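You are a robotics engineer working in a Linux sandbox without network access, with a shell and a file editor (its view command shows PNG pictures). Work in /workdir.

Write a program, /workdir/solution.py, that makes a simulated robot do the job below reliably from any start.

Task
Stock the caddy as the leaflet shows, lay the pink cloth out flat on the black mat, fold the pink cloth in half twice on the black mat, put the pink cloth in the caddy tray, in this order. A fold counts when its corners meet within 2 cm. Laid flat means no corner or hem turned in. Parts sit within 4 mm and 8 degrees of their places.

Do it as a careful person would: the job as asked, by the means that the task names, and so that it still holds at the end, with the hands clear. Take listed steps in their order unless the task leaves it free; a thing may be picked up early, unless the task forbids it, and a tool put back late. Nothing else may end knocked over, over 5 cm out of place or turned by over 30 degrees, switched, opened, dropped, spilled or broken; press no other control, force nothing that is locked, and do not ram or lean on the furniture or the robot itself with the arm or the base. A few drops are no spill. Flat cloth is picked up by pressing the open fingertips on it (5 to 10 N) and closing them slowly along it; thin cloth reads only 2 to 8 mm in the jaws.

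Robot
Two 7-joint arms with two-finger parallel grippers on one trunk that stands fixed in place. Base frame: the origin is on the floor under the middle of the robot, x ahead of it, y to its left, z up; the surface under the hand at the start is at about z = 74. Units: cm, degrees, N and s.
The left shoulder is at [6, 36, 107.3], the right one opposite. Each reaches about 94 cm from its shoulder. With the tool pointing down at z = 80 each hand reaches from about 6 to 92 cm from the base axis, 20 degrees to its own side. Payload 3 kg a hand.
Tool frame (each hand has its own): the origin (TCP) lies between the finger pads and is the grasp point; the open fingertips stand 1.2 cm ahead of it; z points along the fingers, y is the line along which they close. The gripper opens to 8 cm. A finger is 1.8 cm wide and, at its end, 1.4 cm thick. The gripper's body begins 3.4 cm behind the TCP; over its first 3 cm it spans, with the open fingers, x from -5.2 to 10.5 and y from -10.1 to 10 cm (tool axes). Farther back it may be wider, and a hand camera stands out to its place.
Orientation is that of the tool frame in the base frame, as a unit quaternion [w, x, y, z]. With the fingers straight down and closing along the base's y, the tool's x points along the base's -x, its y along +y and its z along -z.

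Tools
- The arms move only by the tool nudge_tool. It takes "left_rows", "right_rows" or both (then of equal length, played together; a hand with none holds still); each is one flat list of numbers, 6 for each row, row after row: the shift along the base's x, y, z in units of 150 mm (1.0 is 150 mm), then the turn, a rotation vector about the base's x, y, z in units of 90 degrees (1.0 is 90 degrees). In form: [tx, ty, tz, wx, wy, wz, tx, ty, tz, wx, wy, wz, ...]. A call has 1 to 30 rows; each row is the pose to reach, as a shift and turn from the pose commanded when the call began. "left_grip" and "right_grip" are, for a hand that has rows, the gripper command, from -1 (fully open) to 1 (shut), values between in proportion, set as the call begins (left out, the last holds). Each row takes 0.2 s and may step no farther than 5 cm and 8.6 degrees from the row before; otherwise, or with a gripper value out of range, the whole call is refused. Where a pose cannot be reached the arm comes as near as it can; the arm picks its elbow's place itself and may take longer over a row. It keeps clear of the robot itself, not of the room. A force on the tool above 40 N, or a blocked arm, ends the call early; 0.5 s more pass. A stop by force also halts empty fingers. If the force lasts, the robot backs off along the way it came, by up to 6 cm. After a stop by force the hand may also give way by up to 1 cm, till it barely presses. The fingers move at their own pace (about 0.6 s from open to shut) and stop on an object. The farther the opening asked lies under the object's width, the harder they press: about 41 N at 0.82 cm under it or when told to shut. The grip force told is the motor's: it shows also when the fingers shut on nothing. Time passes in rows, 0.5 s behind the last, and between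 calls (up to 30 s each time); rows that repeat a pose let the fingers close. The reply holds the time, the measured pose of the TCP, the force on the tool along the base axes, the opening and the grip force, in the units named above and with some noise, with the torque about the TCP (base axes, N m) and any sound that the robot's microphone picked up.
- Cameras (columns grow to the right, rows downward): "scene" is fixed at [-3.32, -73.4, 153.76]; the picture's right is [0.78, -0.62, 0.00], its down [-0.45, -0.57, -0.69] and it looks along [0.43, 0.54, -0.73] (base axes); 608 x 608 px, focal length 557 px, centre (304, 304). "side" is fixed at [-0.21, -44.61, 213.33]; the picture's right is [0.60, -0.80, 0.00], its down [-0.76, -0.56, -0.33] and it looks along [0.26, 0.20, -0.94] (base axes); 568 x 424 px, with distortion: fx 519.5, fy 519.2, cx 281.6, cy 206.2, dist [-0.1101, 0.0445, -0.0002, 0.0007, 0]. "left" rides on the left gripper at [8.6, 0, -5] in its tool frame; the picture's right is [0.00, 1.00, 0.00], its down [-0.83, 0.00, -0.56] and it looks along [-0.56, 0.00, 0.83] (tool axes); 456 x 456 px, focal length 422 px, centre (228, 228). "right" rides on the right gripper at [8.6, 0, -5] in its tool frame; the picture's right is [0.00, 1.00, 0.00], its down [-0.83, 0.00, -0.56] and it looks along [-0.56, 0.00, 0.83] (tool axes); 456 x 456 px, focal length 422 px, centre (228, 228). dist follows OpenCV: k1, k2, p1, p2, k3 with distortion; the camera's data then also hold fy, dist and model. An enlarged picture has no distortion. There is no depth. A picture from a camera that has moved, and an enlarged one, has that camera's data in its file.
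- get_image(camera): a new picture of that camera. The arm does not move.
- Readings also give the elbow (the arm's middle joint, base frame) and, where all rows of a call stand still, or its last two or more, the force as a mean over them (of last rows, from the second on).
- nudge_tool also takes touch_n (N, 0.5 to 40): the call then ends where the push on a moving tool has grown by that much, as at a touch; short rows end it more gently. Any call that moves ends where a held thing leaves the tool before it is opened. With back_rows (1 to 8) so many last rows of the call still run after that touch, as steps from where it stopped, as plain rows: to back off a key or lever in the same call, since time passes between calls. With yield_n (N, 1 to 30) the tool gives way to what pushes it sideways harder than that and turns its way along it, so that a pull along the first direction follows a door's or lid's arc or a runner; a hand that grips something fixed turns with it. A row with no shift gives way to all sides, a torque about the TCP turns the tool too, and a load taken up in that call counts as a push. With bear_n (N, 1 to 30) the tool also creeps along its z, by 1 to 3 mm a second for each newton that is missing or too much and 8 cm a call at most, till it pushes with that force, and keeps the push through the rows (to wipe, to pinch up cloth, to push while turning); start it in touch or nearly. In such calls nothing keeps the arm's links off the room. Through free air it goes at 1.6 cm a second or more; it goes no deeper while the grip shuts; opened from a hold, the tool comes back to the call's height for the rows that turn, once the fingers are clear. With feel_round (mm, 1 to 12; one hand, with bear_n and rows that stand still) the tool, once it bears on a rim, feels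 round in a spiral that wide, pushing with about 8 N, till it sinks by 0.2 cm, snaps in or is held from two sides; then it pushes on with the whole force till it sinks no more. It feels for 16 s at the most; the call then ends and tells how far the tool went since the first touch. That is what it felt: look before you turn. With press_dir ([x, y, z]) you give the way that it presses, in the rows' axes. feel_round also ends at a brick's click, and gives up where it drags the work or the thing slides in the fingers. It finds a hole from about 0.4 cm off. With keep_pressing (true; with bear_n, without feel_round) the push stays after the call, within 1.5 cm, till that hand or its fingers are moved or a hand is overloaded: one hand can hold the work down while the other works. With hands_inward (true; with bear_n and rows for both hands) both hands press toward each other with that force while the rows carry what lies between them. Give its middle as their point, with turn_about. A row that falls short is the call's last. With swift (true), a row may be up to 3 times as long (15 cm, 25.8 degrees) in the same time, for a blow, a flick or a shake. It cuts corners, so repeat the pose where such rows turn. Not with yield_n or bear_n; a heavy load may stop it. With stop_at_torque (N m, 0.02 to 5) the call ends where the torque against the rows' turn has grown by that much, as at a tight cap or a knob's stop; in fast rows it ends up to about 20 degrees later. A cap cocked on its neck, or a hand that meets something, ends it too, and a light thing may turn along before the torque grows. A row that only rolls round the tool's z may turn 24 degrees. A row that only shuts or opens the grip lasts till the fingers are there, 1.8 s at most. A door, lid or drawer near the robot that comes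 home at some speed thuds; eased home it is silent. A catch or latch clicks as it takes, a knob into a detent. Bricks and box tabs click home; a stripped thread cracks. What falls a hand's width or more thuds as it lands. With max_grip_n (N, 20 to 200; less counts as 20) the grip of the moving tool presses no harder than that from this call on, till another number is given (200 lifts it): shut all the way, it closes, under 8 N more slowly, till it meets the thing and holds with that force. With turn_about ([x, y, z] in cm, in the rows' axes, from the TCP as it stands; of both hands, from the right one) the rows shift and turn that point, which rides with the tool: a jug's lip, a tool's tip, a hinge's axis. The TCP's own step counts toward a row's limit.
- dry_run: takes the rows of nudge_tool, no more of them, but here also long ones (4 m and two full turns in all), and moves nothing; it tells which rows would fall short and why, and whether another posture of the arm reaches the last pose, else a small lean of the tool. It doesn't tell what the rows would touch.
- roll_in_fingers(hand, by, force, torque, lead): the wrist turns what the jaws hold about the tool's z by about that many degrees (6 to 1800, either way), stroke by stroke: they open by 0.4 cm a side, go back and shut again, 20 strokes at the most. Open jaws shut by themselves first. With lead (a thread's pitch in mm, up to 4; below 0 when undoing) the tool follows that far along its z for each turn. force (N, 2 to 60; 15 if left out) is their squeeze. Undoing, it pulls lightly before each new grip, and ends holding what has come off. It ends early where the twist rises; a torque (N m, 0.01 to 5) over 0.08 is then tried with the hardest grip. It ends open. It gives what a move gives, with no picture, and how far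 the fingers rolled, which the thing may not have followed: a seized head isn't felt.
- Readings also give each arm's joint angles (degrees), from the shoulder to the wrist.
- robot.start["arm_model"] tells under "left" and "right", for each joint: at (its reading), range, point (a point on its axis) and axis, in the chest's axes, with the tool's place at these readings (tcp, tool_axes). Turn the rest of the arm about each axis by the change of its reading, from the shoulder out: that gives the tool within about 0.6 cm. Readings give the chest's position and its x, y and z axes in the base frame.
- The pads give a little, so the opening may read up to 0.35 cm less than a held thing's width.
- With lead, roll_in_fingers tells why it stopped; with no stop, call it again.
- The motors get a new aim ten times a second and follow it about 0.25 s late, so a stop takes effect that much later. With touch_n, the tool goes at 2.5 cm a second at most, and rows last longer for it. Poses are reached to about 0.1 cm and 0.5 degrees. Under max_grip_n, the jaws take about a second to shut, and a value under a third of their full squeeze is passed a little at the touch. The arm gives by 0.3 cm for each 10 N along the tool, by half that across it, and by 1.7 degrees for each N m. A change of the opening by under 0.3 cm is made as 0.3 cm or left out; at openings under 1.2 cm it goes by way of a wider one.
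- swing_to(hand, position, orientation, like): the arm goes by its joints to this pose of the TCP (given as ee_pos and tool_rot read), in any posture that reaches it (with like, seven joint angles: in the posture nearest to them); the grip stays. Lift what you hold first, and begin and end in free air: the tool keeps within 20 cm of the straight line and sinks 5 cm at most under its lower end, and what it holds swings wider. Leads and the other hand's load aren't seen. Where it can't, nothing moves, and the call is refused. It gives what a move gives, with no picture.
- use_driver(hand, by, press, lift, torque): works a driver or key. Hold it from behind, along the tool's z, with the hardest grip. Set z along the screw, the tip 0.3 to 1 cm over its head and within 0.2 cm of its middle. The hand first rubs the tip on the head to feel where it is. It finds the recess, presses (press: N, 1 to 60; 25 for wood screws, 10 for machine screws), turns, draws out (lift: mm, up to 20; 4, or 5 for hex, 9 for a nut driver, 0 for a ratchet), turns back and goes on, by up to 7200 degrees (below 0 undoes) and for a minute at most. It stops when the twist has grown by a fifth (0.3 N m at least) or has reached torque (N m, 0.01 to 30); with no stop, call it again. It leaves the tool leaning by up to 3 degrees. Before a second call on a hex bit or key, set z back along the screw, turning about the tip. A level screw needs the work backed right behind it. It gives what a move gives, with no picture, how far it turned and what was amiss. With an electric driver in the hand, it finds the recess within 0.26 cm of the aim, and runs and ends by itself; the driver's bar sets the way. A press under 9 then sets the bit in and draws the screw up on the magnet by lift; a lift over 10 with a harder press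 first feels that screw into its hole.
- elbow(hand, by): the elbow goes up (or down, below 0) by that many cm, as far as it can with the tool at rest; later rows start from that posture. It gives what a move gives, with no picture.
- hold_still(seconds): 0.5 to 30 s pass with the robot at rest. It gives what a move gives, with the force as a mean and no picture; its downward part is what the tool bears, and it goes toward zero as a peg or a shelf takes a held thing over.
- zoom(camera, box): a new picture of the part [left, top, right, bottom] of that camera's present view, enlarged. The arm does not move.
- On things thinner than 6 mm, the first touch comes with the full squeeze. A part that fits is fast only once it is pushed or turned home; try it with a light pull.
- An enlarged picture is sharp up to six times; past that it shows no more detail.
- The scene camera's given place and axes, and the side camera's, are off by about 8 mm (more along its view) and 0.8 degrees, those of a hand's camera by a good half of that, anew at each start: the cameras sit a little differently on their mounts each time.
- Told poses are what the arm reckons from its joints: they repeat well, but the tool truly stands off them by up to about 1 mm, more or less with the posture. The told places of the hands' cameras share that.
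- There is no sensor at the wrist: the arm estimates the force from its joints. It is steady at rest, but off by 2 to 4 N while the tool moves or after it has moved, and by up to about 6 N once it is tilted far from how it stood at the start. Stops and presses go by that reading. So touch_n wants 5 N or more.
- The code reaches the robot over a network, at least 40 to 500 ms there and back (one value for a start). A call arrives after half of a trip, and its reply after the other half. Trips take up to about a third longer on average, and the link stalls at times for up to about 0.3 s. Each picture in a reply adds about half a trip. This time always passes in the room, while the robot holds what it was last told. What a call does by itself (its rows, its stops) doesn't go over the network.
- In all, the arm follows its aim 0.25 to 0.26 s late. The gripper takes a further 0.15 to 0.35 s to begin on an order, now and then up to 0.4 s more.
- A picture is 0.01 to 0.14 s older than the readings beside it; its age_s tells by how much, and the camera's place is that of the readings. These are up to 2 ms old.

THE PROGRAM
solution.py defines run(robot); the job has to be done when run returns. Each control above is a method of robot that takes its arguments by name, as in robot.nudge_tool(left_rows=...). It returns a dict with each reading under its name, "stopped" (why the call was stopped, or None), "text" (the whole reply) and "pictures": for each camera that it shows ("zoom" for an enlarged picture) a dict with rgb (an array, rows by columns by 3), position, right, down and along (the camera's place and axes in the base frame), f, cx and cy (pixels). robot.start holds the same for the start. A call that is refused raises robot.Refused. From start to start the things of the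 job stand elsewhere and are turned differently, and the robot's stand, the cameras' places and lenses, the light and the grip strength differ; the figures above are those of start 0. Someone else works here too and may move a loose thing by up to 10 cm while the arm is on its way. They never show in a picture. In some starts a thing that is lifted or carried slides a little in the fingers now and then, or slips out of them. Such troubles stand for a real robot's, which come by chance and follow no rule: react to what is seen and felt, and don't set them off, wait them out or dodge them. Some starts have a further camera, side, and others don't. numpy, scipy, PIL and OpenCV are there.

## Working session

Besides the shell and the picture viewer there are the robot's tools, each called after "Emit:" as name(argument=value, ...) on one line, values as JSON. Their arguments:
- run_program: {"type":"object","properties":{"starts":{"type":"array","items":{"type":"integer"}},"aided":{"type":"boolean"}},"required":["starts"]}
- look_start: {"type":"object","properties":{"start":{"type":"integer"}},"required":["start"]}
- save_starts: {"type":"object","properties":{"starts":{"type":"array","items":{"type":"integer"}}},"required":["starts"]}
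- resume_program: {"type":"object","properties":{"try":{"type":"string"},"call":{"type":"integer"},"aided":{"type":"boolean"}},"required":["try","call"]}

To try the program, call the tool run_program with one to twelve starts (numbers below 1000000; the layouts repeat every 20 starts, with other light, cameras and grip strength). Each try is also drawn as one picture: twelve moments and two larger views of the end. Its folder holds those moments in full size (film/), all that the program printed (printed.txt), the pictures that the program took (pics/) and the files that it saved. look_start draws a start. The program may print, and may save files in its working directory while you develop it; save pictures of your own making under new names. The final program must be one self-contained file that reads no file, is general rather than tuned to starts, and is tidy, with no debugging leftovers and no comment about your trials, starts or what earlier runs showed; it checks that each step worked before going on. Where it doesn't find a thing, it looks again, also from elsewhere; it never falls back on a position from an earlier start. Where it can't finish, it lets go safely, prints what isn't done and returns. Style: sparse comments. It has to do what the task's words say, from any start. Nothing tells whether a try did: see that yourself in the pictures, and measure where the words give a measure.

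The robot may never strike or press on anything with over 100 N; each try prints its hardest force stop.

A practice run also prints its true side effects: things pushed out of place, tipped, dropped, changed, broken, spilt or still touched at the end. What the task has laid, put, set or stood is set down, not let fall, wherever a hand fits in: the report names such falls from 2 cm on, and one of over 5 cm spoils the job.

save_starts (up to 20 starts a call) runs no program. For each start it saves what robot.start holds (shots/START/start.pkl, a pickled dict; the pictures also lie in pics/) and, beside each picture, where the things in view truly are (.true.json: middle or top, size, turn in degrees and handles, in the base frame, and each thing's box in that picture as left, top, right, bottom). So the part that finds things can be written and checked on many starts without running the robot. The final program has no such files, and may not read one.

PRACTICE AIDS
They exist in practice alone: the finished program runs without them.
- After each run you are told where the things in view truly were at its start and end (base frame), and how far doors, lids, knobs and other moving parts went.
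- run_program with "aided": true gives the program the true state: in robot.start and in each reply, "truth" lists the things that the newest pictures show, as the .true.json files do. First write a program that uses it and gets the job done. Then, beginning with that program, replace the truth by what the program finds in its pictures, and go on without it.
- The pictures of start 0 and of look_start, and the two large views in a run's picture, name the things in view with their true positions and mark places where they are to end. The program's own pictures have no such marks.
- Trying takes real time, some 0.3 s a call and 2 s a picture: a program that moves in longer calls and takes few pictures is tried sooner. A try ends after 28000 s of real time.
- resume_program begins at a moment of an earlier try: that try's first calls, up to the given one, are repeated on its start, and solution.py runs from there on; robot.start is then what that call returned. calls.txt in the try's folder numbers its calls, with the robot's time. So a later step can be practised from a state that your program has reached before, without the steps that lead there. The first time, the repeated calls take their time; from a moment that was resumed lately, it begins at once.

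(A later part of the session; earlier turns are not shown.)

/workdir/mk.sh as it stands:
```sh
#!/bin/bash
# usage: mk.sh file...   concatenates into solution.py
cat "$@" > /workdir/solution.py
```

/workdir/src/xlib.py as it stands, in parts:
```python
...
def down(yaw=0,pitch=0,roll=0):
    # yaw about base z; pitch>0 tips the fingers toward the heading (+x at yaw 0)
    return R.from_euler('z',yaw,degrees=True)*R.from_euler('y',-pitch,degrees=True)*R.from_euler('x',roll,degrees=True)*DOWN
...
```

```bash
cd /workdir && ls shots/0 shots/0/pics; cat shots/0/pics/*scene*.true.json; cat v/lay.py; cat src/e.py
```

```text
shots/0:
pics
start.pkl

shots/0/pics:
000_left.json
000_left.png
000_left.true.json
000_right.json
000_right.png
000_right.true.json
000_scene.json
000_scene.png
000_scene.true.json
000_side.json
000_side.png
000_side.true.json
{"time_s": 0.0, "things": [{"name": "spray bottle", "centre": [41.8, -59.6, 79.7], "size": [3.8, 3.8, 11.5], "yaw": 163.0, "tilt": 0, "foot_top_z": [74.0, 85.5], "box": [483, 433, 523, 488]}, {"name": "glue stick", "centre": [34.1, -53.5, 78.6], "size": [2.7, 2.7, 9.2], "yaw": 84.0, "tilt": 0, "foot_top_z": [74.0, 83.2], "box": [420, 438, 450, 486]}, {"name": "oil dropper", "centre": [36.2, -37.7, 78.4], "size": [1.9, 1.9, 8.8], "yaw": -85.0, "tilt": 0, "foot_top_z": [74.0, 82.8], "box": [361, 366, 376, 404]}, {"name": "tube of nozzle needles", "centre": [34.7, -31.7, 78.3], "size": [1.5, 1.5, 8.6], "yaw": -90.0, "tilt": 0, "foot_top_z": [74.0, 82.6], "box": [332, 347, 343, 384]}, {"name": "pink cloth", "centre": [56.8, 28.4, 76.0], "corners": [[64.9, 39.3, 74.1], [44.6, 24.8, 75.1], [45.3, 24.0, 74.1], [69.0, 31.0, 77.4]], "top_z": 79.5, "own_corners": [[45.3, 24.0, 74.1], [56.9, 26.7, 74.1], [64.9, 39.3, 74.1], [56.2, 21.8, 74.1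]], "lies_open": 0.25, "box": [206, 143, 279, 203]}, {"name": "black mat", "top": [48.2, -8.0, 74.3], "size": [36.0, 36.0], "yaw": -90.0}, {"name": "caddy tray", "top": [49.7, -44.5, 74.7], "size": [18.6, 18.6], "yaw": -90.0}, {"name": "leaflet", "centre": [81.2, -15.0, 87.3], "size": [42.0, 19.3, 26.5], "yaw": -97.0, "tilt": 0, "foot_top_z": [74.0, 100.5], "box": [355, 117, 583, 297]}, {"name": "cleaning caddy", "centre": [49.7, -41.8, 75.6], "size": [25.0, 19.6, 3.3], "yaw": -90.0, "tilt": 0, "foot_top_z": [74.0, 77.3], "box": [350, 294, 542, 455]}]}import json,glob,numpy as np,pickle
for n in range(20):
    T={}
    for f in glob.glob(f'shots/{n}/pics/*.true.json')+glob.glob(f'shots/{n}/*.true.json'):
        d=json.load(open(f)); d=d if isinstance(d,list) else d.get('things',d)
        for t in d: T[t['name']]=t
    g=lambda k:(T[k].get('top') or T[k].get('centre'))[:2] if k in T else None
    m=np.array(g('black mat'))
    rel=lambda k:np.round(np.array(g(k))-m,1) if g(k) else None
    dl=lambda p:np.hypot(p[0]-6,p[1]-36); dr=lambda p:np.hypot(p[0]-6,p[1]+36)
    print(n,m,'leaf',rel('leaflet'),T.get('leaflet',{}).get('yaw'),'cloth',rel('pink cloth'),'L far-left %.0f R far-right %.0f | L far-right %.0f R far-left %.0f | R near-left %.0f'%(dl(m+[13,13]),dr(m+[13,-13]),dl(m+[13,-13]),dr(m+[13,13]),dr(m+[-13,13])))
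def run(robot):
    x=X(robot); h='right'
    x.img(h)
    def see(t=''): x.img('right'); x.show(t)
    r=down(0,0,0)
    r=down(0,0,2)
    print(r.apply([0,3,0]))
    op=5.; ye=-17.6; y=ye-0.8+op/2
    x.go(h,[49.3,y,90],r,grip=op); x.go(h,[49.3,y,77.2]); see()
    print(x.press([h],0.12)); see()
    for g in (4.3,3.6,2.9,2.2,1.5):
        x.by(h,[0,0.35,0],grip=g); print(x.w(h),x.f(h))
        if g in (3.6,2.2): see()
    x.by(h,[0,0.35,0],grip=0); x.grip(h,0,rows=2); see()
    x.by(h,[0,3,6],step=1.5); x.by(h,[0,4,12],step=2); see(); x.img('scene')
    x.go(h,[49.7,-37,102],r); x.img('scene')
    x.path({h:[([49.7,a,b],None) for a,b in [(-36,91),(-37.5,88),(-42,83),(-46,79.5),(-49,78),(-50,77.3)]]},step=1.5); see()
    x.grip(h,3,rows=2); see()
    x.by(h,[0,0,15]); x.top(h,[49.7,-44.5],z=108); x.show()
```

```bash
cd /workdir && python3 v/lay.py; cat mont.py; python3 - <<'E'
import pickle
s=pickle.load(open('shots/0/start.pkl','rb'))
print(s.keys())
for k,v in s['pictures'].items(): print(k,{a:(b if a!='rgb' else b.shape) for a,b in v.items()})
print(s['arm_model'])
print(s['text'])
E
```

```text
0 [48.2 -8. ] leaf [33. -7.] -97.0 cloth [ 8.6 36.4] L far-left 63 R far-right 57 | L far-right 79 R far-left 69 | R near-left 50
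1 [58.2 -8. ] leaf None None cloth [ 1.2 27.9] L far-left 72 R far-right 67 | L far-right 87 R far-left 77 | R near-left 57
2 [63.2  7. ] leaf None None cloth [ 5.8 34.4] L far-left 72 R far-right 76 | L far-right 82 R far-left 90 | R near-left 71
3 [68.2 12. ] leaf None None cloth [-1.  29.3] L far-left 76 R far-right 83 | L far-right 84 R far-left 97 | R near-left 78
4 [63.2  7. ] leaf None None cloth [-3.7 34.2] L far-left 72 R far-right 76 | L far-right 82 R far-left 90 | R near-left 71
5 [53.2 17. ] leaf [33.9 -4.1] -94.0 cloth [ 2.5 27.9] L far-left 60 R far-right 72 | L far-right 68 R far-left 89 | R near-left 74
6 [ 58.2 -13. ] leaf None None cloth [ 6.5 26.4] L far-left 74 R far-right 66 | L far-right 90 R far-left 74 | R near-left 53
7 [48.2  2. ] leaf None None cloth [ 0.6 36.3] L far-left 59 R far-right 61 | L far-right 72 R far-left 75 | R near-left 59
8 [58.2  7. ] leaf None None cloth [ 6.  26.8] L far-left 67 R far-right 72 | L far-right 78 R far-left 86 | R near-left 68
9 [53.2  7. ] leaf None None cloth [ 5.3 33.2] L far-left 62 R far-right 67 | L far-right 73 R far-left 82 | R near-left 66
10 [53.2  7. ] leaf [31.8 -4.7] -98.0 cloth [ 4.3 33.9] L far-left 62 R far-right 67 | L far-right 73 R far-left 82 | R near-left 66
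11 [53.2 -3. ] leaf None None cloth [ 6.1 34.3] L far-left 66 R far-right 63 | L far-right 80 R far-left 76 | R near-left 57
12 [ 53.2 -23. ] leaf [34.6 -3.2] -78.0 cloth [ 7.7 32.3] L far-left 76 R far-right 60 | L far-right 94 R far-left 66 | R near-left 43
13 [ 53.2 -13. ] leaf None None cloth [ 2.5 27.3] L far-left 70 R far-right 61 | L far-right 86 R far-left 70 | R near-left 50
14 [63.2 -8. ] leaf None None cloth [ 5.8 26.8] L far-left 77 R far-right 72 | L far-right 90 R far-left 81 | R near-left 60
15 [ 58.2 -13. ] leaf [ 33.2 -20.6] -85.0 cloth [ 0.8 32. ] L far-left 74 R far-right 66 | L far-right 90 R far-left 74 | R near-left 53
16 [58.2  2. ] leaf None None cloth [ 0.6 34.7] L far-left 68 R far-right 70 | L far-right 80 R far-left 83 | R near-left 64
17 [58.2 -8. ] leaf None None cloth [ 4.6 35.9] L far-left 72 R far-right 67 | L far-right 87 R far-left 77 | R near-left 57
18 [63.2 -3. ] leaf None None cloth [ 9.7 25.7] L far-left 75 R far-right 73 | L far-right 87 R far-left 84 | R near-left 64
19 [53.2  7. ] leaf [ 34.5 -19.5] -76.0 cloth [ 8.5 31.1] L far-left 62 R far-right 67 | L far-right 73 R far-left 82 | R near-left 66
import sys, cv2, numpy as np, os
def mont(files, out, cols=3, size=456):
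    ims=[]
    for f in files:
        im=cv2.imread(f); h,w=im.shape[:2]; s=size/max(h,w)
        im=cv2.resize(im,(int(round(w*s)),int(round(h*s))),interpolation=cv2.INTER_AREA if s<1 else cv2.INTER_CUBIC)
        c=np.zeros((size,size,3),np.uint8); c[:im.shape[0],:im.shape[1]]=im
        cv2.putText(c,os.path.basename(f)[:-4],(4,14),0,.5,(0,255,255),1); ims.append(c)
    while len(ims)%cols: ims.append(np.zeros_like(ims[0]))
    cv2.imwrite(out,np.vstack([np.hstack(ims[i:i+cols]) for i in range(0,len(ims),cols)]))
if __name__=='__main__':
    mont(sys.argv[3:],'/workdir/v/m.png',int(sys.argv[1]),int(sys.argv[2]))
dict_keys(['stopped', 'text', 'time', 'left_ee_pos', 'left_tool_rot', 'left_contact_force', 'left_torque', 'left_width', 'left_gripper_force', 'left_joint angles', 'left_elbow', 'right_ee_pos', 'right_tool_rot', 'right_contact_force', 'right_torque', 'right_width', 'right_gripper_force', 'right_joint angles', 'right_elbow', 'chest position', 'chest axes', 'pictures', 'arm_model'])
scene {'position': array([ -3.32, -73.4 , 153.76]), 'right': array([ 0.7848, -0.6197,  0.    ]), 'down': array([-0.4508, -0.5709, -0.6861]), 'along': array([ 0.4252,  0.5385, -0.7275]), 'f': 557.2, 'cx': 304.0, 'cy': 304.0, 'age_s': 0.031, 'rgb': (608, 608, 3)}
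right {'position': array([ 32.81, -41.96, 113.32]), 'right': array([-0.0018,  1.    , -0.0011]), 'down': array([0.828 , 0.002 , 0.5607]), 'along': array([ 0.5607, -0.    , -0.828 ]), 'f': 421.5, 'cx': 228.0, 'cy': 228.0, 'age_s': 0.05, 'rgb': (456, 456, 3)}
left {'position': array([ 51.99,   0.26, 110.09]), 'right': array([-1.e-04,  1.e+00, -7.e-04]), 'down': array([8.269e-01, 5.000e-04, 5.623e-01]), 'along': array([ 5.623e-01, -6.000e-04, -8.269e-01]), 'f': 421.5, 'cx': 228.0, 'cy': 228.0, 'age_s': 0.026, 'rgb': (456, 456, 3)}
side {'position': array([-2.1000e-01, -4.4610e+01,  2.1333e+02]), 'right': array([ 0.5972, -0.8021,  0.    ]), 'down': array([-0.7578, -0.5641, -0.3279]), 'along': array([ 0.263 ,  0.1958, -0.9447]), 'f': 519.5, 'cx': 281.6, 'cy': 206.2, 'fy': 519.2, 'dist': array([-0.1101,  0.0445, -0.0002,  0.0007,  0.    ]), 'model': 'radial', 'age_s': 0.023, 'rgb': (424, 568, 3)}
{'left': {'at': [28.04, 19.49, 6.01, 95.4, -2.21, 65.23, 34.67], 'range': [[-164.0, 164.0], [-99.0, 99.0], [-164.0, 164.0], [6.0, 174.0], [-164.0, 164.0], [-33.0, 179.0], [-209.0, 119.0]], 'point': [[6.0, 36.0, 0.0], [6.0, 36.0, 0.0], [15.31, 31.04, 29.79], [21.73, 26.65, 27.05], [53.44, 5.13, 18.44], [53.44, 5.13, 18.44], [60.68, 0.13, 7.74]], 'axis': [[0.0, 0.0, -1.0], [0.47, 0.8826, 0.0], [-0.2945, 0.1569, -0.9427], [0.5546, 0.8314, -0.0349], [-0.7471, 0.5159, 0.4191], [0.5683, 0.8228, 0.0001], [0.0001, -0.0002, 1.0]], 'slides': [False, False, False, False, False, False, False], 'tcp': [60.68, 0.13, -2.26], 'tool_axes': [[-1.0, -0.0007, 0.0001], [-0.0007, 1.0, 0.0002], [-0.0001, 0.0002, -1.0]]}, 'right': {'at': [-9.16, -34.34, -0.26, 149.96, -0.2, 64.49, -9.44], 'range': [[-164.0, 164.0], [-99.0, 99.0], [-164.0, 164.0], [6.0, 174.0], [-164.0, 164.0], [-33.0, 179.0], [-209.0, 119.0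]], 'point': [[6.0, -36.0, 0.0], [6.0, -36.0, 0.0], [-11.6, -33.16, 26.09], [-4.88, -34.28, 30.75], [32.81, -40.48, 21.58], [32.81, -40.48, 21.58], [41.47, -41.9, 10.87]], 'axis': [[0.0, 0.0, 1.0], [0.1592, 0.9873, 0.0], [-0.5569, 0.0898, 0.8257], [0.1628, 0.9867, 0.0025], [0.8899, -0.1458, -0.4323], [0.1614, 0.9869, -0.0006], [-0.0019, -0.0002, -1.0]], 'slides': [False, False, False, False, False, False, False], 'tcp': [41.45, -41.9, 0.87], 'tool_axes': [[-1.0, -0.0028, 0.0019], [-0.0028, 1.0, -0.0002], [-0.0019, -0.0002, -1.0]]}}
time: 0.0
left_ee_pos: [60.69, 0.12, 105.06]
left_tool_rot: [0.0, 0.0, 1.0, 0.0]
left_contact_force: [0.0, 0.0, 0.0]
left_torque: [0.0, 0.0, 0.0]
left_width: 7.99
left_gripper_force: 0.1
left_joint angles: [28.0, 19.5, 6.0, 95.4, -2.2, 65.2, 34.7]
left_elbow: [21.72, 26.6, 134.38]
right_ee_pos: [41.44, -41.91, 108.16]
right_tool_rot: [-0.001, -0.002, 1.0, 0.0]
right_contact_force: [0.0, 0.0, 0.0]
right_torque: [0.0, 0.0, 0.0]
right_width: 7.99
right_gripper_force: 0.0
right_joint angles: [-9.2, -34.3, -0.3, 150.0, -0.2, 64.5, -9.4]
right_elbow: [-4.9, -34.31, 138.01]
chest position: [0.0, 0.01, 107.28]
chest axes: [[1.0, 0.0, 0.0], [0.0, 1.0, 0.0], [0.0, 0.0, 1.0]]
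```

View /workdir/start0/pics/000_scene.png

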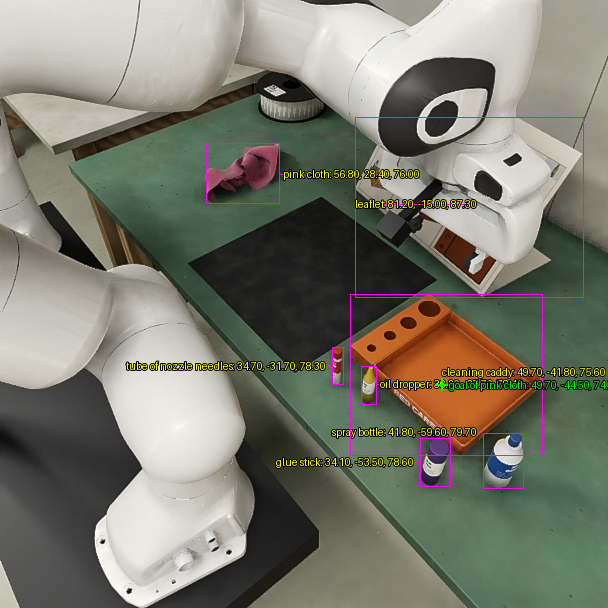

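```bash
cd /workdir && python3 - <<'E'
import pickle,json,glob,numpy as np
np.set_printoptions(precision=1,suppress=True,linewidth=200)
for n in list(range(24))+[47,67]:
    s=pickle.load(open(f'shots/{n}/start.pkl','rb'))
    T={}
    for f in glob.glob(f'shots/{n}/pics/*.true.json'):
        for t in json.load(open(f))['things']: T[t['name']]=t
    c=np.array(T['cleaning caddy']['centre'][:2]) if 'cleaning caddy' in T else None
    print(n,np.array(s['left_ee_pos']),np.array(s['left_tool_rot']),np.array(s['right_ee_pos']),np.array(s['right_tool_rot']),s['chest position'],list(s['pictures']),c,T['black mat']['top'],[np.array(T[k]['centre'][:2])-c if k in T and c is not None else None for k in ('spray bottle','glue stick','oil dropper','tube of nozzle needles')],[k for k in T if k not in('spray bottle','glue stick','oil dropper','tube of nozzle needles','pink cloth','black mat','caddy tray','leaflet','cleaning caddy')])
E
for r in 029 030 031 033 038 039; do echo == $r; cat runs/${r}_start0/printed.txt | cut -c1-260; done
```

```text
0 [ 60.7   0.1 105.1] [0. 0. 1. 0.] [ 41.4 -41.9 108.2] [-0. -0.  1.  0.] [0.0, 0.01, 107.28] ['scene', 'right', 'left', 'side'] [ 49.7 -41.8] [48.2, -8.0, 74.3] [array([ -7.9, -17.8]), array([-15.6, -11.7]), array([-13.5,   4.1]), array([-15. ,  10.1])] []
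1 [ 68.1  15.6 100.2] [-0.  0.  1.  0.] [ 49.6 -36.8 100.4] [0. 0. 1. 0.] [-0.0, -0.01, 107.31] ['scene', 'right', 'left', 'side'] [ 59.7 -41.8] [58.2, -8.0, 74.3] [array([-17. , -13.7]), array([-20.7,   4.9]), array([-15.8,  -5.5]), array([-18.4,  10.3])] []
2 [ 52.1  26.3 108. ] [ 0. -0.  1.  0.] [ 48.4 -25.2 107.9] [-0.  0.  1.  0.] [0.0, 0.0, 107.29] ['scene', 'right', 'left', 'side'] [ 64.7 -26.8] [63.2, 7.0, 74.3] [array([-21. ,  -7.9]), array([-15.8, -15.8]), array([-16.6,   3.4]), array([-16. ,   7.5])] []
3 [ 49.8  23.3 100.1] [ 0. -0.  1.  0.] [ 56.9 -16.6 108.9] [0. 0. 1. 0.] [-0.01, -0.01, 107.29] ['scene', 'right', 'left', 'side'] [ 69.7 -21.8] [68.2, 12.0, 74.3] [array([-17.2, -21.7]), array([-21.1,   6.3]), array([-16.2,   1.9]), array([-12.5,   8.1])] []
4 [ 61.9  22.8 107. ] [0. 0. 1. 0.] [ 54.5 -18.7 106.8] [0. 0. 1. 0.] [-0.01, 0.01, 107.31] ['scene', 'right', 'left', 'side'] [ 64.7 -26.8] [63.2, 7.0, 74.3] [array([-16.3, -16. ]), array([-20.9,  17. ]), array([-20.7,  -1.7]), array([-15.8,   8.6])] []
5 [ 52.7  39.  103.2] [0. 0. 1. 0.] [ 63.8 -18.7 103.1] [0. 0. 1. 0.] [-0.02, 0.01, 107.3] ['scene', 'right', 'left', 'side'] [ 54.7 -16.8] [53.2, 17.0, 74.3] [array([-12.4, -24. ]), array([-17.8, -10. ]), array([-20.3,   5.7]), array([-13.8,   2.1])] ['test cube']
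6 [ 53.8   8.9 101.3] [0. 0. 1. 0.] [ 37.  -39.1 106.1] [0. 0. 1. 0.] [-0.02, 0.01, 107.31] ['scene', 'right', 'left', 'side'] [ 59.7 -46.8] [58.2, -13.0, 74.3] [array([-13.2,   3.9]), array([-18.6,   3.9]), array([-15.7,  -5.9]), array([-20.5,  10.3])] []
7 [ 62.2  22.  103.9] [-0.  0.  1.  0.] [ 47.8 -29.4 109.2] [-0.  0.  1.  0.] [0.0, -0.01, 107.29] ['scene', 'right', 'left', 'side'] [ 49.7 -31.8] [48.2, 2.0, 74.3] [array([-15.3,   5. ]), array([-17.9,  -7.1]), array([-13.2,  -6.8]), array([-17.4,   9.9])] []
8 [ 52.   18.2 109.2] [ 0.  0.  1. -0.] [ 51.6 -22.6 110.2] [0. 0. 1. 0.] [-0.01, 0.01, 107.31] ['scene', 'right', 'left', 'side'] [ 59.7 -26.8] [58.2, 7.0, 74.3] [array([-12.6, -18.9]), array([-20.6,   4.2]), array([-14. ,  -7.7]), array([-19.5,  12. ])] []
9 [ 52.5  23.7 106.5] [0. 0. 1. 0.] [ 48.6 -21.2 106.6] [-0.  0.  1.  0.] [-0.01, -0.01, 107.29] ['scene', 'right', 'left', 'side'] [ 54.7 -26.8] [53.2, 7.0, 74.3] [array([ -9.5, -24.3]), array([-14.3,   6.3]), array([-16. ,  -3.6]), array([-18.7,   6.3])] []
10 [ 60.9  25.9 101. ] [0. 0. 1. 0.] [ 57.4 -21.5 105.2] [0. 0. 1. 0.] [0.01, -0.01, 107.3] ['scene', 'right', 'left', 'side'] [ 54.7 -26.8] [53.2, 7.0, 74.3] [array([-17.9, -11.6]), array([-21.3,  10.8]), array([-14.6,  -5.7]), array([-17.9,   5.1])] []
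11 [ 40.8   4.4 109.5] [0. 0. 1. 0.] [ 43.9 -28.5 100.8] [0. 0. 1. 0.] [0.01, -0.01, 107.3] ['scene', 'right', 'left', 'side'] [ 54.7 -36.8] [53.2, -3.0, 74.3] [array([ -7.5, -17.7]), array([-14.6,   2.5]), array([-18.2,  -2.8]), array([-21. ,   8.5])] []
12 [53.4 -8.2 99.8] [0. 0. 1. 0.] [ 32.5 -47.9 109.4] [0. 0. 1. 0.] [0.0, -0.0, 107.29] ['scene', 'right', 'left', 'side'] [ 54.7 -56.8] [53.2, -23.0, 74.3] [array([-16.5,  -7.7]), array([-14.5,   1.8]), array([-18.9,   3.4]), array([-18.2,   7.8])] []
13 [ 51.5  -3.3 108.8] [0. 0. 1. 0.] [ 40.  -45.3 107.3] [0. 0. 1. 0.] [-0.01, 0.01, 107.3] ['scene', 'right', 'left', 'side'] [ 54.7 -46.8] [53.2, -13.0, 74.3] [array([-10.1, -18.4]), array([-16.5,   1.7]), array([-17. ,  -7.2]), array([-17.7,   7.2])] []
14 [ 48.2   6.1 102.8] [0. 0. 1. 0.] [ 52.8 -36.  108.9] [0. 0. 1. 0.] [0.01, -0.01, 107.32] ['scene', 'right', 'left', 'side'] [ 64.7 -41.8] [63.2, -8.0, 74.3] [array([-18.7, -15.1]), array([-13.2,  11.4]), array([-16.4,   4.9]), array([-12.7,   6.1])] []
15 [ 53.   -2.2 108.2] [-0. -0.  1. -0.] [ 53.7 -44.3 100.3] [0. 0. 1. 0.] [-0.0, -0.01, 107.3] ['scene', 'right', 'left', 'side'] [ 59.7 -46.8] [58.2, -13.0, 74.3] [array([-11.8, -19.5]), array([ -4.6, -21.5]), array([-13.8,  -2.2]), array([-18.4,   8.5])] []
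16 [ 64.4  26.4 109.3] [0. 0. 1. 0.] [ 47.6 -27.5 106.3] [0. 0. 1. 0.] [-0.0, -0.0, 107.31] ['scene', 'right', 'left', 'side'] [ 59.7 -31.8] [58.2, 2.0, 74.3] [array([-10. , -19.2]), array([-13.6,   3.2]), array([-12.9,  -8.6]), array([-20.2,   7. ])] []
17 [ 60.4  10.6 100.4] [ 0.  0.  1. -0.] [ 44.3 -32.2 101.5] [0. 0. 1. 0.] [-0.02, -0.0, 107.29] ['scene', 'right', 'left', 'side'] [ 59.7 -41.8] [58.2, -8.0, 74.3] [array([-12.6, -21.4]), array([-17.6,   2.2]), array([-12.5,   1.6]), array([-14.7,   7.2])] []
18 [ 65.4  16.8 107.3] [0. 0. 1. 0.] [ 55.6 -33.9 109. ] [0. 0. 1. 0.] [-0.02, 0.0, 107.3] ['scene', 'right', 'left', 'side'] [ 64.7 -36.8] [63.2, -3.0, 74.3] [array([-15.8, -23.6]), array([-20.2,   5.1]), array([-15.6,   5.9]), array([-20.7,   9.9])] []
19 [ 49.8  17.8 103. ] [-0.  0.  1.  0.] [ 59.1 -22.7 107.2] [0. 0. 1. 0.] [-0.01, 0.02, 107.31] ['scene', 'right', 'left', 'side'] [ 54.7 -26.8] [53.2, 7.0, 74.3] [array([-14.3, -22.7]), array([-21.3,   9. ]), array([-21. ,   4.5]), array([-13.6,   9.3])] []
20 [ 48.5   0.3 109.7] [0. 0. 1. 0.] [ 43.5 -39.6 101.7] [-0. -0.  1. -0.] [0.01, -0.0, 107.3] ['scene', 'right', 'left', 'side'] [ 49.7 -41.8] [48.2, -8.0, 74.3] [array([ -7.9, -17.8]), array([-15.6, -11.7]), array([-13.5,   4.1]), array([-15. ,  10.1])] []
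21 [ 47.9   7.9 105.2] [0. 0. 1. 0.] [ 58.2 -37.4 110.1] [0. 0. 1. 0.] [-0.0, -0.01, 107.32] ['scene', 'right', 'left', 'side'] [ 59.7 -41.8] [58.2, -8.0, 74.3] [array([-17. , -13.7]), array([-20.7,   4.9]), array([-15.8,  -5.5]), array([-18.4,  10.3])] []
22 [ 63.8  22.1 100.2] [0. 0. 1. 0.] [ 60.1 -26.5 103.4] [0. 0. 1. 0.] [-0.01, 0.03, 107.31] ['scene', 'right', 'left', 'side'] [ 64.7 -26.8] [63.2, 7.0, 74.3] [array([-21. ,  -7.9]), array([-15.8, -15.8]), array([-16.6,   3.4]), array([-16. ,   7.5])] []
23 [ 53.7  33.  100.8] [0. 0. 1. 0.] [ 56.1 -22.9 108.2] [0. 0. 1. 0.] [-0.01, -0.01, 107.28] ['scene', 'right', 'left', 'side'] [ 69.7 -21.8] [68.2, 12.0, 74.3] [array([-17.2, -21.7]), array([-21.1,   6.3]), array([-16.2,   1.9]), array([-12.5,   8.1])] []
47 [ 49.1  20.3 102.6] [0. 0. 1. 0.] [ 52.2 -27.2 102.9] [0. 0. 1. 0.] [-0.01, -0.01, 107.3] ['scene', 'right', 'left', 'side'] [ 49.7 -31.8] [48.2, 2.0, 74.3] [array([-15.3,   5. ]), array([-17.9,  -7.1]), array([-13.2,  -6.8]), array([-17.4,   9.9])] []
67 [ 49.   16.  102.9] [0. 0. 1. 0.] [ 49.7 -26.5 109.3] [0. 0. 1. 0.] [0.01, 0.0, 107.3] ['scene', 'right', 'left', 'side'] [ 49.7 -31.8] [48.2, 2.0, 74.3] [array([-15.3,   5. ]), array([-17.9,  -7.1]), array([-13.2,  -6.8]), array([-17.4,   9.9])] []
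== 029
{'left': np.float64(75.7), 'right': np.float64(75.62)}
 t 180.3 | l [45.93  4.48 75.86] w0.0 f[-0.5 -0.8  0.8] r [ 45.97 -16.03  75.74] w0.0 f[ 0.7 -1.1 -0.3] | [[56.6, -23.2, 75.3], [59.3, 6.0, 74.8], [38.7, 8.5, 74.4], [39.8, -19.8, 74.6]] 0.77 76.7
 t 182.6 | l [42.5   4.47 75.85] w0.0 f[ 1.1 -1.2 -1.2] r [ 42.49 -15.99  75.77] w0.0 f[ 0.7  1.9 -0.5] | [[56.6, -23.2, 75.3], [59.3, 6.0, 74.8], [38.7, 8.5, 74.4], [39.9, -19.8, 74.6]] 0.77 76.6
 t 184.7 | l [39.    4.52 75.85] w0.0 f[ 1.3 -0.9 -0.5] r [ 38.93 -16.01  75.8 ] w0.0 f[-0.6  1.6 -0.6] | [[56.6, -23.2, 75.3], [59.3, 6.0, 74.8], [36.8, 8.4, 74.4], [36.1, -19.4, 74.7]] 0.8 77.3
 t 186.9 | l [35.52  4.49 75.88] w0.0 f[ 1.9 -1.7 -0.5] r [ 35.42 -16.    75.75] w0.0 f[0.7 1.5 2.3] | [[56.6, -23.2, 75.3], [59.3, 6.0, 74.8], [34.3, 7.3, 76.7], [34.4, -19.3, 75.0]] 0.86 76.7
 t 189.2 | l [32.    4.52 75.88] w0.0 f[ 0.3 -0.8 -0.8] r [ 31.99 -16.    75.82] w0.0 f[ 0.5  0.2 -0.6] | [[56.6, -23.2, 75.3], [59.3, 6.0, 74.8], [35.3, 7.7, 75.9], [31.0, -19.1, 75.4]] 0.9 77.4
 t 191.4 | l [28.51  4.51 75.9 ] w0.0 f[ 0.4 -2.3 -2. ] r [ 28.49 -15.99  75.8 ] w0.0 f[-0.1  0.6  0.3] | [[56.6, -23.2, 75.3], [59.3, 6.0, 74.8], [35.3, 7.8, 75.8], [29.9, -19.2, 75.8]] 0.91 77.4
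 t 200.2 | l [ 40.01  35.05 104.98] w0.0 f[-0.5 -0.5 -0.1] r [ 54.27  -5.02 112.98] w0.0 f[-1.3 -2.4 -0.2] | [[56.6, -23.2, 75.3], [59.3, 6.0, 74.8], [35.4, 7.8, 75.7], [29.0, -19.3, 75.9]] 0.91 77.4
== 030
  STOP stopped in row 5 (right hand): the force on the tool passed its limit at 40 N (the readings are from after the stop); the commanded pose is now the measured one
 t 234.3 | l [36.19  5.71 75.73] w0.0 f[ 0.7 -1.3 -1.5] r [ 37.62 -18.17  75.71] w0.0 f[-1.1 -0.2 -0.8] | [[57.6, -20.0, 74.4], [63.0, 7.6, 74.7], [35.2, 8.3, 74.4], [36.5, -20.9, 74.4]] 0.86 76.3
 t 236.7 | l [33.88  5.7  75.69] w0.0 f[ 3.3 -2.9  2.5] r [ 35.32 -18.11  75.66] w0.0 f[ 4.3 -0.1  5.9] | [[57.6, -20.0, 74.4], [62.6, 7.4, 74.9], [33.0, 8.2, 74.4], [34.2, -20.8, 74.4]] 0.9 76.7
 t 239.1 | l [31.41  5.68 75.68] w0.0 f[ 4.2 -1.8  5. ] r [ 32.9  -18.14  75.66] w0.0 f[5.  1.8 3.2] | [[57.7, -20.0, 74.4], [60.0, 8.5, 75.1], [30.5, 8.2, 74.4], [31.8, -20.8, 74.4]] 0.95 76.8
 t 241.5 | l [28.69  5.71 75.47] w0.0 f[ 2.1 -1.8 -0.4] r [ 30.33 -18.12  75.67] w0.0 f[4.2 0.9 6.5] | [[57.8, -19.9, 75.0], [57.7, 8.8, 75.1], [28.2, 8.2, 74.1], [29.4, -20.8, 74.3]] 0.98 75.6
 t 243.9 | l [26.27  5.68 75.4 ] w0.0 f[ 2.1 -0.8  3.3] r [ 27.66 -18.17  75.38] w0.0 f[2.8 0.  0.5] | [[56.9, -19.1, 75.1], [55.3, 9.3, 75.0], [25.8, 8.2, 74.1], [28.0, -20.9, 74.1]] 0.98 75.8
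  SHORT left 7.71 0.4 [-3.9, 5.8, 55.8, 161.8, -17.1, 15.9, 68.2] 
  SHORT right 10.8 0.2 [7.0, 4.2, 22.5, 173.6, -32.6, 3.0, 62.1] 
  SHORT right 41.61 34.2 [-3.0, 3.6, 32.9, 173.7, -30.6, 3.8, 60.4] 
 t 250.5 | l [ 39.96  34.99 105.06] w0.0 f[ 0.2 -0.3 -1.1] r [ 27.87 -18.11  79.86] w0.0 f[ 1.2  0.3 -0.6] | [[56.9, -19.1, 75.1], [55.3, 9.3, 75.0], [25.9, 8.2, 74.3], [28.0, -20.8, 74.1]] 0.98 75.8
== 031
 244.0 | [43.72  5.68 95.54] f[ 0.  -1.  -1.2] w0.0 q[-15.7, -1.8, 54.5, 138.6, 2.3, 42.7, 37.0] el[11.5, 30.58, 139.01] | [ 45.17 -18.11  95.5 ] f[ 1.1 -0.5 -1.4] w0.0 q[9.0, -9.9, 15.9, 148.5, 4.1, 41.2, 21.7] el[8.0, -33.41, 139.8]
 t 244.0 | l [43.72  5.68 95.54] w0.0 f[ 0.  -1.  -1.2] r [ 45.17 -18.11  95.5 ] w0.0 f[ 1.1 -0.5 -1.4] | [[57.8, -19.9, 74.9], [57.7, 8.8, 75.1], [28.2, 8.3, 74.3], [29.4, -20.7, 74.2]] 0.98 75.6
  STOP stopped in row 4 (left hand): the force on the tool passed its limit at 40 N (the readings are from after the stop); the commanded pose is now the measured one
  STOP stopped in row 4 (right hand): the force on the tool passed its limit at 40 N (the readings are from after the stop); the commanded pose is now the measured one
  STOP stopped in row 4 (left hand): the force on the tool passed its limit at 40 N (the readings are from after the stop); the commanded pose is now the measured one
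  STOP stopped in row 1 (left hand): the force on the tool passed its limit at 40 N (the readings are from after the stop); the commanded pose is now the measured one
 t 265.1 | l [ 44.99  34.93 104.95] w0.0 f[-0.1 -1.1 -0.1] r [ 52.46  -7.02 112.92] w0.0 f[-0.7 -0.4 -0.5] | [[59.7, -20.1, 74.8], [58.4, 8.6, 75.2], [28.9, 8.5, 74.3], [30.3, -21.0, 74.4]] 0.99 75.4
 265.1 | [ 44.99  34.93 104.95] f[-0.1 -1.1 -0.1] w0.0 q[-28.3, -29.7, 28.4, 148.1, 15.7, 59.8, -11.4] el[-0.39, 28.1, 138.31] | [ 52.46  -7.02 112.92] f[-0.7 -0.4 -0.5] w0.0 q[10.8, 19.7, 18.5, 83.5, 10.6, 107.7, 30.8] el[23.21, -30.1, 134.39]
== 033
   pin 0 {'left': np.float64(75.74), 'right': np.float64(75.64)} [0.22, 0.22]
 t 280.2 | l [43.79  7.03 76.44] w0.22 f[-0.6 -1.7 -2.4] r [ 44.92 -19.07  76.25] w0.22 f[ 0.4  1.  -0.4] | [[58.2, -20.3, 75.0], [56.8, 9.2, 75.2], [33.2, 9.7, 74.7], [32.0, -20.0, 74.4]] 0.87 76.5
 t 282.4 | l [43.78  7.1  84.37] w0.22 f[ 0.4 -1.7 -2.2] r [ 44.89 -19.1   84.33] w0.22 f[-1.5 -0.2 -1.7] | [[54.1, -20.2, 74.4], [52.1, 9.2, 74.7], [36.4, 9.4, 74.8], [36.9, -20.2, 74.4]] 0.59 84.4
 t 284.8 | l [43.75  7.1  93.37] w0.22 f[-0.3 -2.7 -1.4] r [ 44.96 -18.98  93.31] w0.22 f[-0.7 -1.4 -0.1] | [[45.6, -20.7, 78.8], [44.9, 8.8, 80.0], [42.4, 9.9, 80.7], [44.2, -19.5, 79.1]] 0.1 93.4
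 t 290.6 | l [54.05  7.08 77.49] w0.22 f[-0.6 -0.9 -1.1] r [ 54.   -19.06  77.47] w0.22 f[-0.9 -0.5  0.3] | [[41.9, -20.9, 74.6], [42.1, 8.9, 74.4], [42.5, 9.8, 74.8], [41.6, -19.8, 74.8]] 0.47 77.6
 t 292.4 | l [55.53  7.03 76.68] w0.22 f[-0.9 -2.8  3. ] r [ 55.46 -19.05  76.58] w0.22 f[-1.5  1.5  0.4] | [[42.7, -20.8, 74.6], [43.1, 9.0, 74.4], [44.2, 9.9, 74.8], [42.5, -19.7, 74.6]] 0.49 76.8
 t 294.8 | l [55.61  7.11 76.58] w4.03 f[ 0.5 -1.4 -0.9] r [ 55.48 -19.05  76.62] w4.03 f[-1.1  1.6 -0.1] | [[42.7, -20.8, 74.6], [43.1, 9.0, 74.4], [44.2, 9.9, 74.9], [42.5, -19.7, 74.6]] 0.51 76.2
 t 303.3 | l [ 45.1   35.02 104.96] w4.03 f[ 1.1 -1.7 -1. ] r [ 52.4   -6.99 109.02] w4.03 f[-0.3 -0.7 -1.1] | [[42.7, -20.8, 74.6], [43.1, 9.0, 74.4], [44.2, 9.9, 74.9], [42.5, -19.7, 74.6]] 0.51 76.2
== 038
   pin 0 {'left': np.float64(75.7)} [0.26]
 t 325.9 | l [55.88 -5.57 76.54] w0.26 f[ 2.  -0.5  1.6] r [42.83 -5.53 76.97] w5.03 f[ 0.2 -0.1 -0.7] | [[43.6, -20.6, 74.7], [43.1, 9.0, 74.4], [45.0, 9.3, 75.1], [43.8, -19.0, 74.9]] 0.48 76.9
 t 329.5 | l [55.9  -5.56 76.58] w0.22 f[ 1.8 -0.8  0.5] r [42.83 -5.5  75.83] w5.03 f[ 1.2 -0.3  1.4] | [[43.6, -20.6, 74.7], [43.2, 9.0, 74.4], [45.0, 9.2, 75.1], [43.8, -19.0, 74.9]] 0.48 76.9
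 t 336.2 | l [55.9  -5.55 76.58] w0.22 f[ 1.6 -0.9  0.5] r [42.86 -5.44 75.82] w0.44 f[0.8 2.6 3.5] | [[42.4, -18.9, 74.8], [42.3, 7.8, 74.4], [43.4, 7.7, 75.1], [42.5, -17.1, 74.9]] 0.46 77.0
== 039
 t 341.6 | l [55.9  -5.58 83.5 ] w0.22 f[ 0.5 -2.3 -1.2] r [42.8  -5.63 83.41] w0.26 f[ 1.4  0.6 -2.1] | [[42.2, -15.5, 74.4], [41.6, 3.9, 74.4], [42.6, 3.7, 74.7], [42.3, -13.8, 74.8]] 0.35 84.3
 t 344.3 | l [55.96 -5.59 93.5 ] w0.22 f[-0.8 -2.8  0.2] r [42.77 -5.53 93.49] w0.26 f[ 0.8 -0.2 -0.5] | [[42.7, -5.9, 78.7], [42.7, -5.7, 78.8], [43.3, -2.5, 80.3], [42.4, -7.7, 81.3]] 0.09 94.3
 t 350.7 | l [ 56.03 -15.56  76.88] w0.3 f[-1.5  0.5  1.7] r [ 42.78 -15.65  76.77] w0.26 f[1.3 1.2 2.1] | [[42.9, -2.8, 74.4], [41.5, -2.5, 74.4], [42.3, -2.8, 75.0], [42.8, -6.8, 74.4]] 0.25 77.6
 t 352.9 | l [ 55.97 -15.61  76.79] w4.0 f[-0.3 -1.3 -1.1] r [ 42.77 -15.63  76.77] w3.96 f[0.9 0.8 2.1] | [[42.9, -2.7, 74.4], [41.5, -2.5, 74.4], [42.3, -2.8, 75.1], [42.7, -6.8, 74.4]] 0.27 76.8
 t 364.1 | l [ 45.02  34.95 104.9 ] w4.0 f[-0.5 -2.5 -1. ] r [52.2  -7.19 98.91] w3.96 f[-2.  -0.3 -0.6] | [[42.9, -2.7, 74.4], [41.5, -2.5, 74.4], [42.3, -2.8, 75.1], [42.7, -6.8, 74.4]] 0.27 76.6
```

```bash
cd /workdir && mkdir -p src2 && cat > src2/a_base.py <<'E'
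"""Stocks the caddy, lays the pink cloth flat, folds it twice and puts it in the tray. Units: cm, degrees, N."""
import itertools

import cv2
import numpy as np
from scipy import ndimage, optimize
from scipy.spatial.transform import Rotation

LEFT, RIGHT = "left", "right"
HANDS = (LEFT, RIGHT)
SIDE = {LEFT: 1, RIGHT: -1}
OTHER = {LEFT: RIGHT, RIGHT: LEFT}
SHOULDER = {LEFT: np.array([6.0, 36.0]), RIGHT: np.array([6.0, -36.0])}
TOOL_DOWN = Rotation.from_quat([0, 1, 0, 0])
CAMERA_IN_TOOL = np.array([8.6, 0.0, -5.0])
CAMERA_TILT = 34.2
FINGERTIP = 1.2


class Failed(Exception):
    """A step did not work."""


def vec(*values):
    return np.array(values, float)


def norm(v):
    return float(np.linalg.norm(v))


def unit(v):
    return np.asarray(v, float) / max(norm(v), 1e-9)


def heading(degrees):
    return vec(np.cos(np.radians(degrees)), np.sin(np.radians(degrees)))


def bearing(v):
    return float(np.degrees(np.arctan2(v[1], v[0])))


def wrap(angle, period=360.0):
    return (angle + period / 2) % period - period / 2


def cross(a, b):
    return a[..., 0] * b[..., 1] - a[..., 1] * b[..., 0]


def pose(xy, z, yaw=0.0, pitch=0.0, roll=0.0):
    """Fingers down at yaw, pitch, roll 0; pitch tips them toward the heading, away from the hand camera."""
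    return vec(xy[0], xy[1], z, yaw, pitch, roll)


def attitude(p):
    return Rotation.from_euler("ZYX", [p[3], -p[4], p[5]], degrees=True) * TOOL_DOWN


def camera_pose(xy, z, yaw=0.0):
    """The pose that puts the hand camera at (xy, z), looking straight down."""
    p = pose(xy, z, yaw, -CAMERA_TILT)
    p[:3] -= attitude(p).apply(CAMERA_IN_TOOL)
    return p


def shifted(p, dx=0.0, dy=0.0, dz=0.0):
    return p + vec(dx, dy, dz, 0, 0, 0)


def at_height(p, z):
    return shifted(p, dz=z - p[2])


class Arms:
    """Moves the hands along straight paths through absolute poses."""

    def __init__(self, robot):
        self.robot = robot
        self.reading = robot.start
        self.aim = {h: self.measured(h, 0.0) for h in HANDS}

    def measured(self, hand, near_yaw=None):
        w, x, y, z = self.reading[hand + "_tool_rot"]
        yaw, pitch, roll = (Rotation.from_quat([x, y, z, w]) * TOOL_DOWN.inv()).as_euler("ZYX", degrees=True)
        near_yaw = self.aim[hand][3] if near_yaw is None else near_yaw
        return vec(*self.reading[hand + "_ee_pos"], near_yaw + wrap(yaw - near_yaw), -pitch, roll)

    def width(self, hand):
        return self.reading[hand + "_width"]

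    def force(self, hand):
        return vec(*self.reading[hand + "_contact_force"])

    def _samples(self, paths, step, turn):
        rows = {h: [] for h in paths}
        last = {h: self.aim[h] for h in paths}
        for goals in zip(*paths.values()):
            goals = dict(zip(paths, goals))
            n = max(max(norm((goals[h] - last[h])[:3]) / step, norm((goals[h] - last[h])[3:]) / turn) for h in paths)
            n = max(1, int(np.ceil(n - 1e-6)))
            for h in paths:
                rows[h] += [last[h] + (goals[h] - last[h]) * k / n for k in range(1, n + 1)]
            last = goals
        return rows

    def _rows(self, hand, poses):
        start = self.aim[hand]
        turns = [(attitude(p) * attitude(start).inv()).as_rotvec(degrees=True) for p in poses]
        return [float(v) for p, w in zip(poses, turns) for v in (*(p - start)[:3] / 15, *w / 90)]

    def follow(self, paths, step=4.5, turn=7.5, opening=None, **options):
        """Plays one list of poses per hand together. Returns why it stopped, or None."""
        rows = self._samples(paths, step, turn)
        total, done = len(next(iter(rows.values()))), 0
        while done < total:
            count = min(30, total - done, int(165 / turn))
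            call = dict(options)
            for h in paths:
                call[h + "_rows"] = self._rows(h, rows[h][done:done + count])
                if opening is not None:
                    call[h + "_grip"] = float(np.clip(1 - opening / 4, -1, 1))
            self.reading = self.robot.nudge_tool(**call)
            done += count
            stopped = self.reading["stopped"]
            for h in paths:
                self.aim[h] = rows[h][done - 1]
                now = self.measured(h)
                short = norm((now - self.aim[h])[:3]) > 0.8 or norm((now - self.aim[h])[3:]) > 5
                if stopped or short or "bear_n" in options:
                    self.aim[h] = now
                if short and not stopped and "bear_n" not in options:
                    stopped = "out of reach"
            if stopped:
                return stopped
        return None

    def move(self, hand, *poses, **options):
        return self.follow({hand: poses}, **options)

    def set_opening(self, hands, opening, rows=1, **options):
        return self.follow({h: [self.aim[h]] * rows for h in hands}, opening=opening, **options)

    def wait(self, seconds):
        self.reading = self.robot.hold_still(seconds=seconds)

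    def picture(self, camera):
        return self.robot.get_image(camera=camera)["pictures"][camera]
E
cat > src2/t_data.py <<'E'

import pickle, time
def run(robot):
    t0=time.time()
    A=Arms(robot); T={t['name']:t for t in robot.start['truth']}
    P=[]
    def pic(h,tag):
        o=robot.get_image(camera=h)
        for t in o['truth']: T[t['name']]=t
        p=dict(o['pictures'][h]); p['tag']=tag; p['hand']=h; p['pose']=A.measured(h); P.append(p)
    def mv(h,*p,**k):
        s=A.move(h,*p,**k)
        if s: print(h,s,A.aim[h].round(1),p[-1].round(1),A.reading[h+'_joint angles'])
    print(A.follow({h:[camera_pose((50,A.aim[h][1]),132)] for h in HANDS}))
    for h in HANDS: pic(h,'high')
    m=vec(*T['black mat']['top'][:2])
    for h in HANDS:
        s=SIDE[h]; o=OTHER[h]
        mv(o,pose((42,-s*46),112))
        c=m+vec(-18,s*18); c[0]=max(c[0],38)
        if h==LEFT and c[1]<0: c[1]=0
        mv(h,camera_pose(c+vec(8,-s*6),122,0)); pic(h,'cal')
        mv(h,camera_pose(c+vec(4,-s*2),104,s*40)); pic(h,'cal')
        mv(h,pose(c+vec(2,s*8),94,-s*90)); pic(h,'cal')
        mv(h,camera_pose(c+vec(4,-s*2),104,-s*90)); pic(h,'cal')
        mv(h,camera_pose(c+vec(10,-s*2),118,-s*150)); pic(h,'cal')
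        mv(h,pose(c+vec(12,0),94,-s*170)); pic(h,'cal')
        if h==LEFT:
            mv(h,pose(m+vec(-5,0),108,0,25)); pic(h,'leaf')
            pic(h,'x') if 0 else None
            cl=vec(*T['pink cloth']['centre'][:2]) if 'pink cloth' in T else m+vec(4,30)
            mv(h,camera_pose(cl,115,0)); pic(h,'cloth')
    h=RIGHT
    c=m+vec(1.5,-33.8)
    mv(h,camera_pose(c+vec(-8,-2),128,0)); pic(h,'all')
    mv(h,camera_pose(c+vec(0,9.6),102,0)); pic(h,'holes')
    for n in ('spray bottle','glue stick','oil dropper','tube of nozzle needles'):
        b=vec(*T[n]['centre'][:2])
        mv(h,camera_pose(b,103,40)); pic(h,n)
    pickle.dump((P,T,{k:v for k,v in robot.start['pictures'].items()}),open('data.pkl','wb'))
    print(A.reading['time'],time.time()-t0)
E
./mk.sh src2/a_base.py src2/t_data.py
```

```text
(no output)
```

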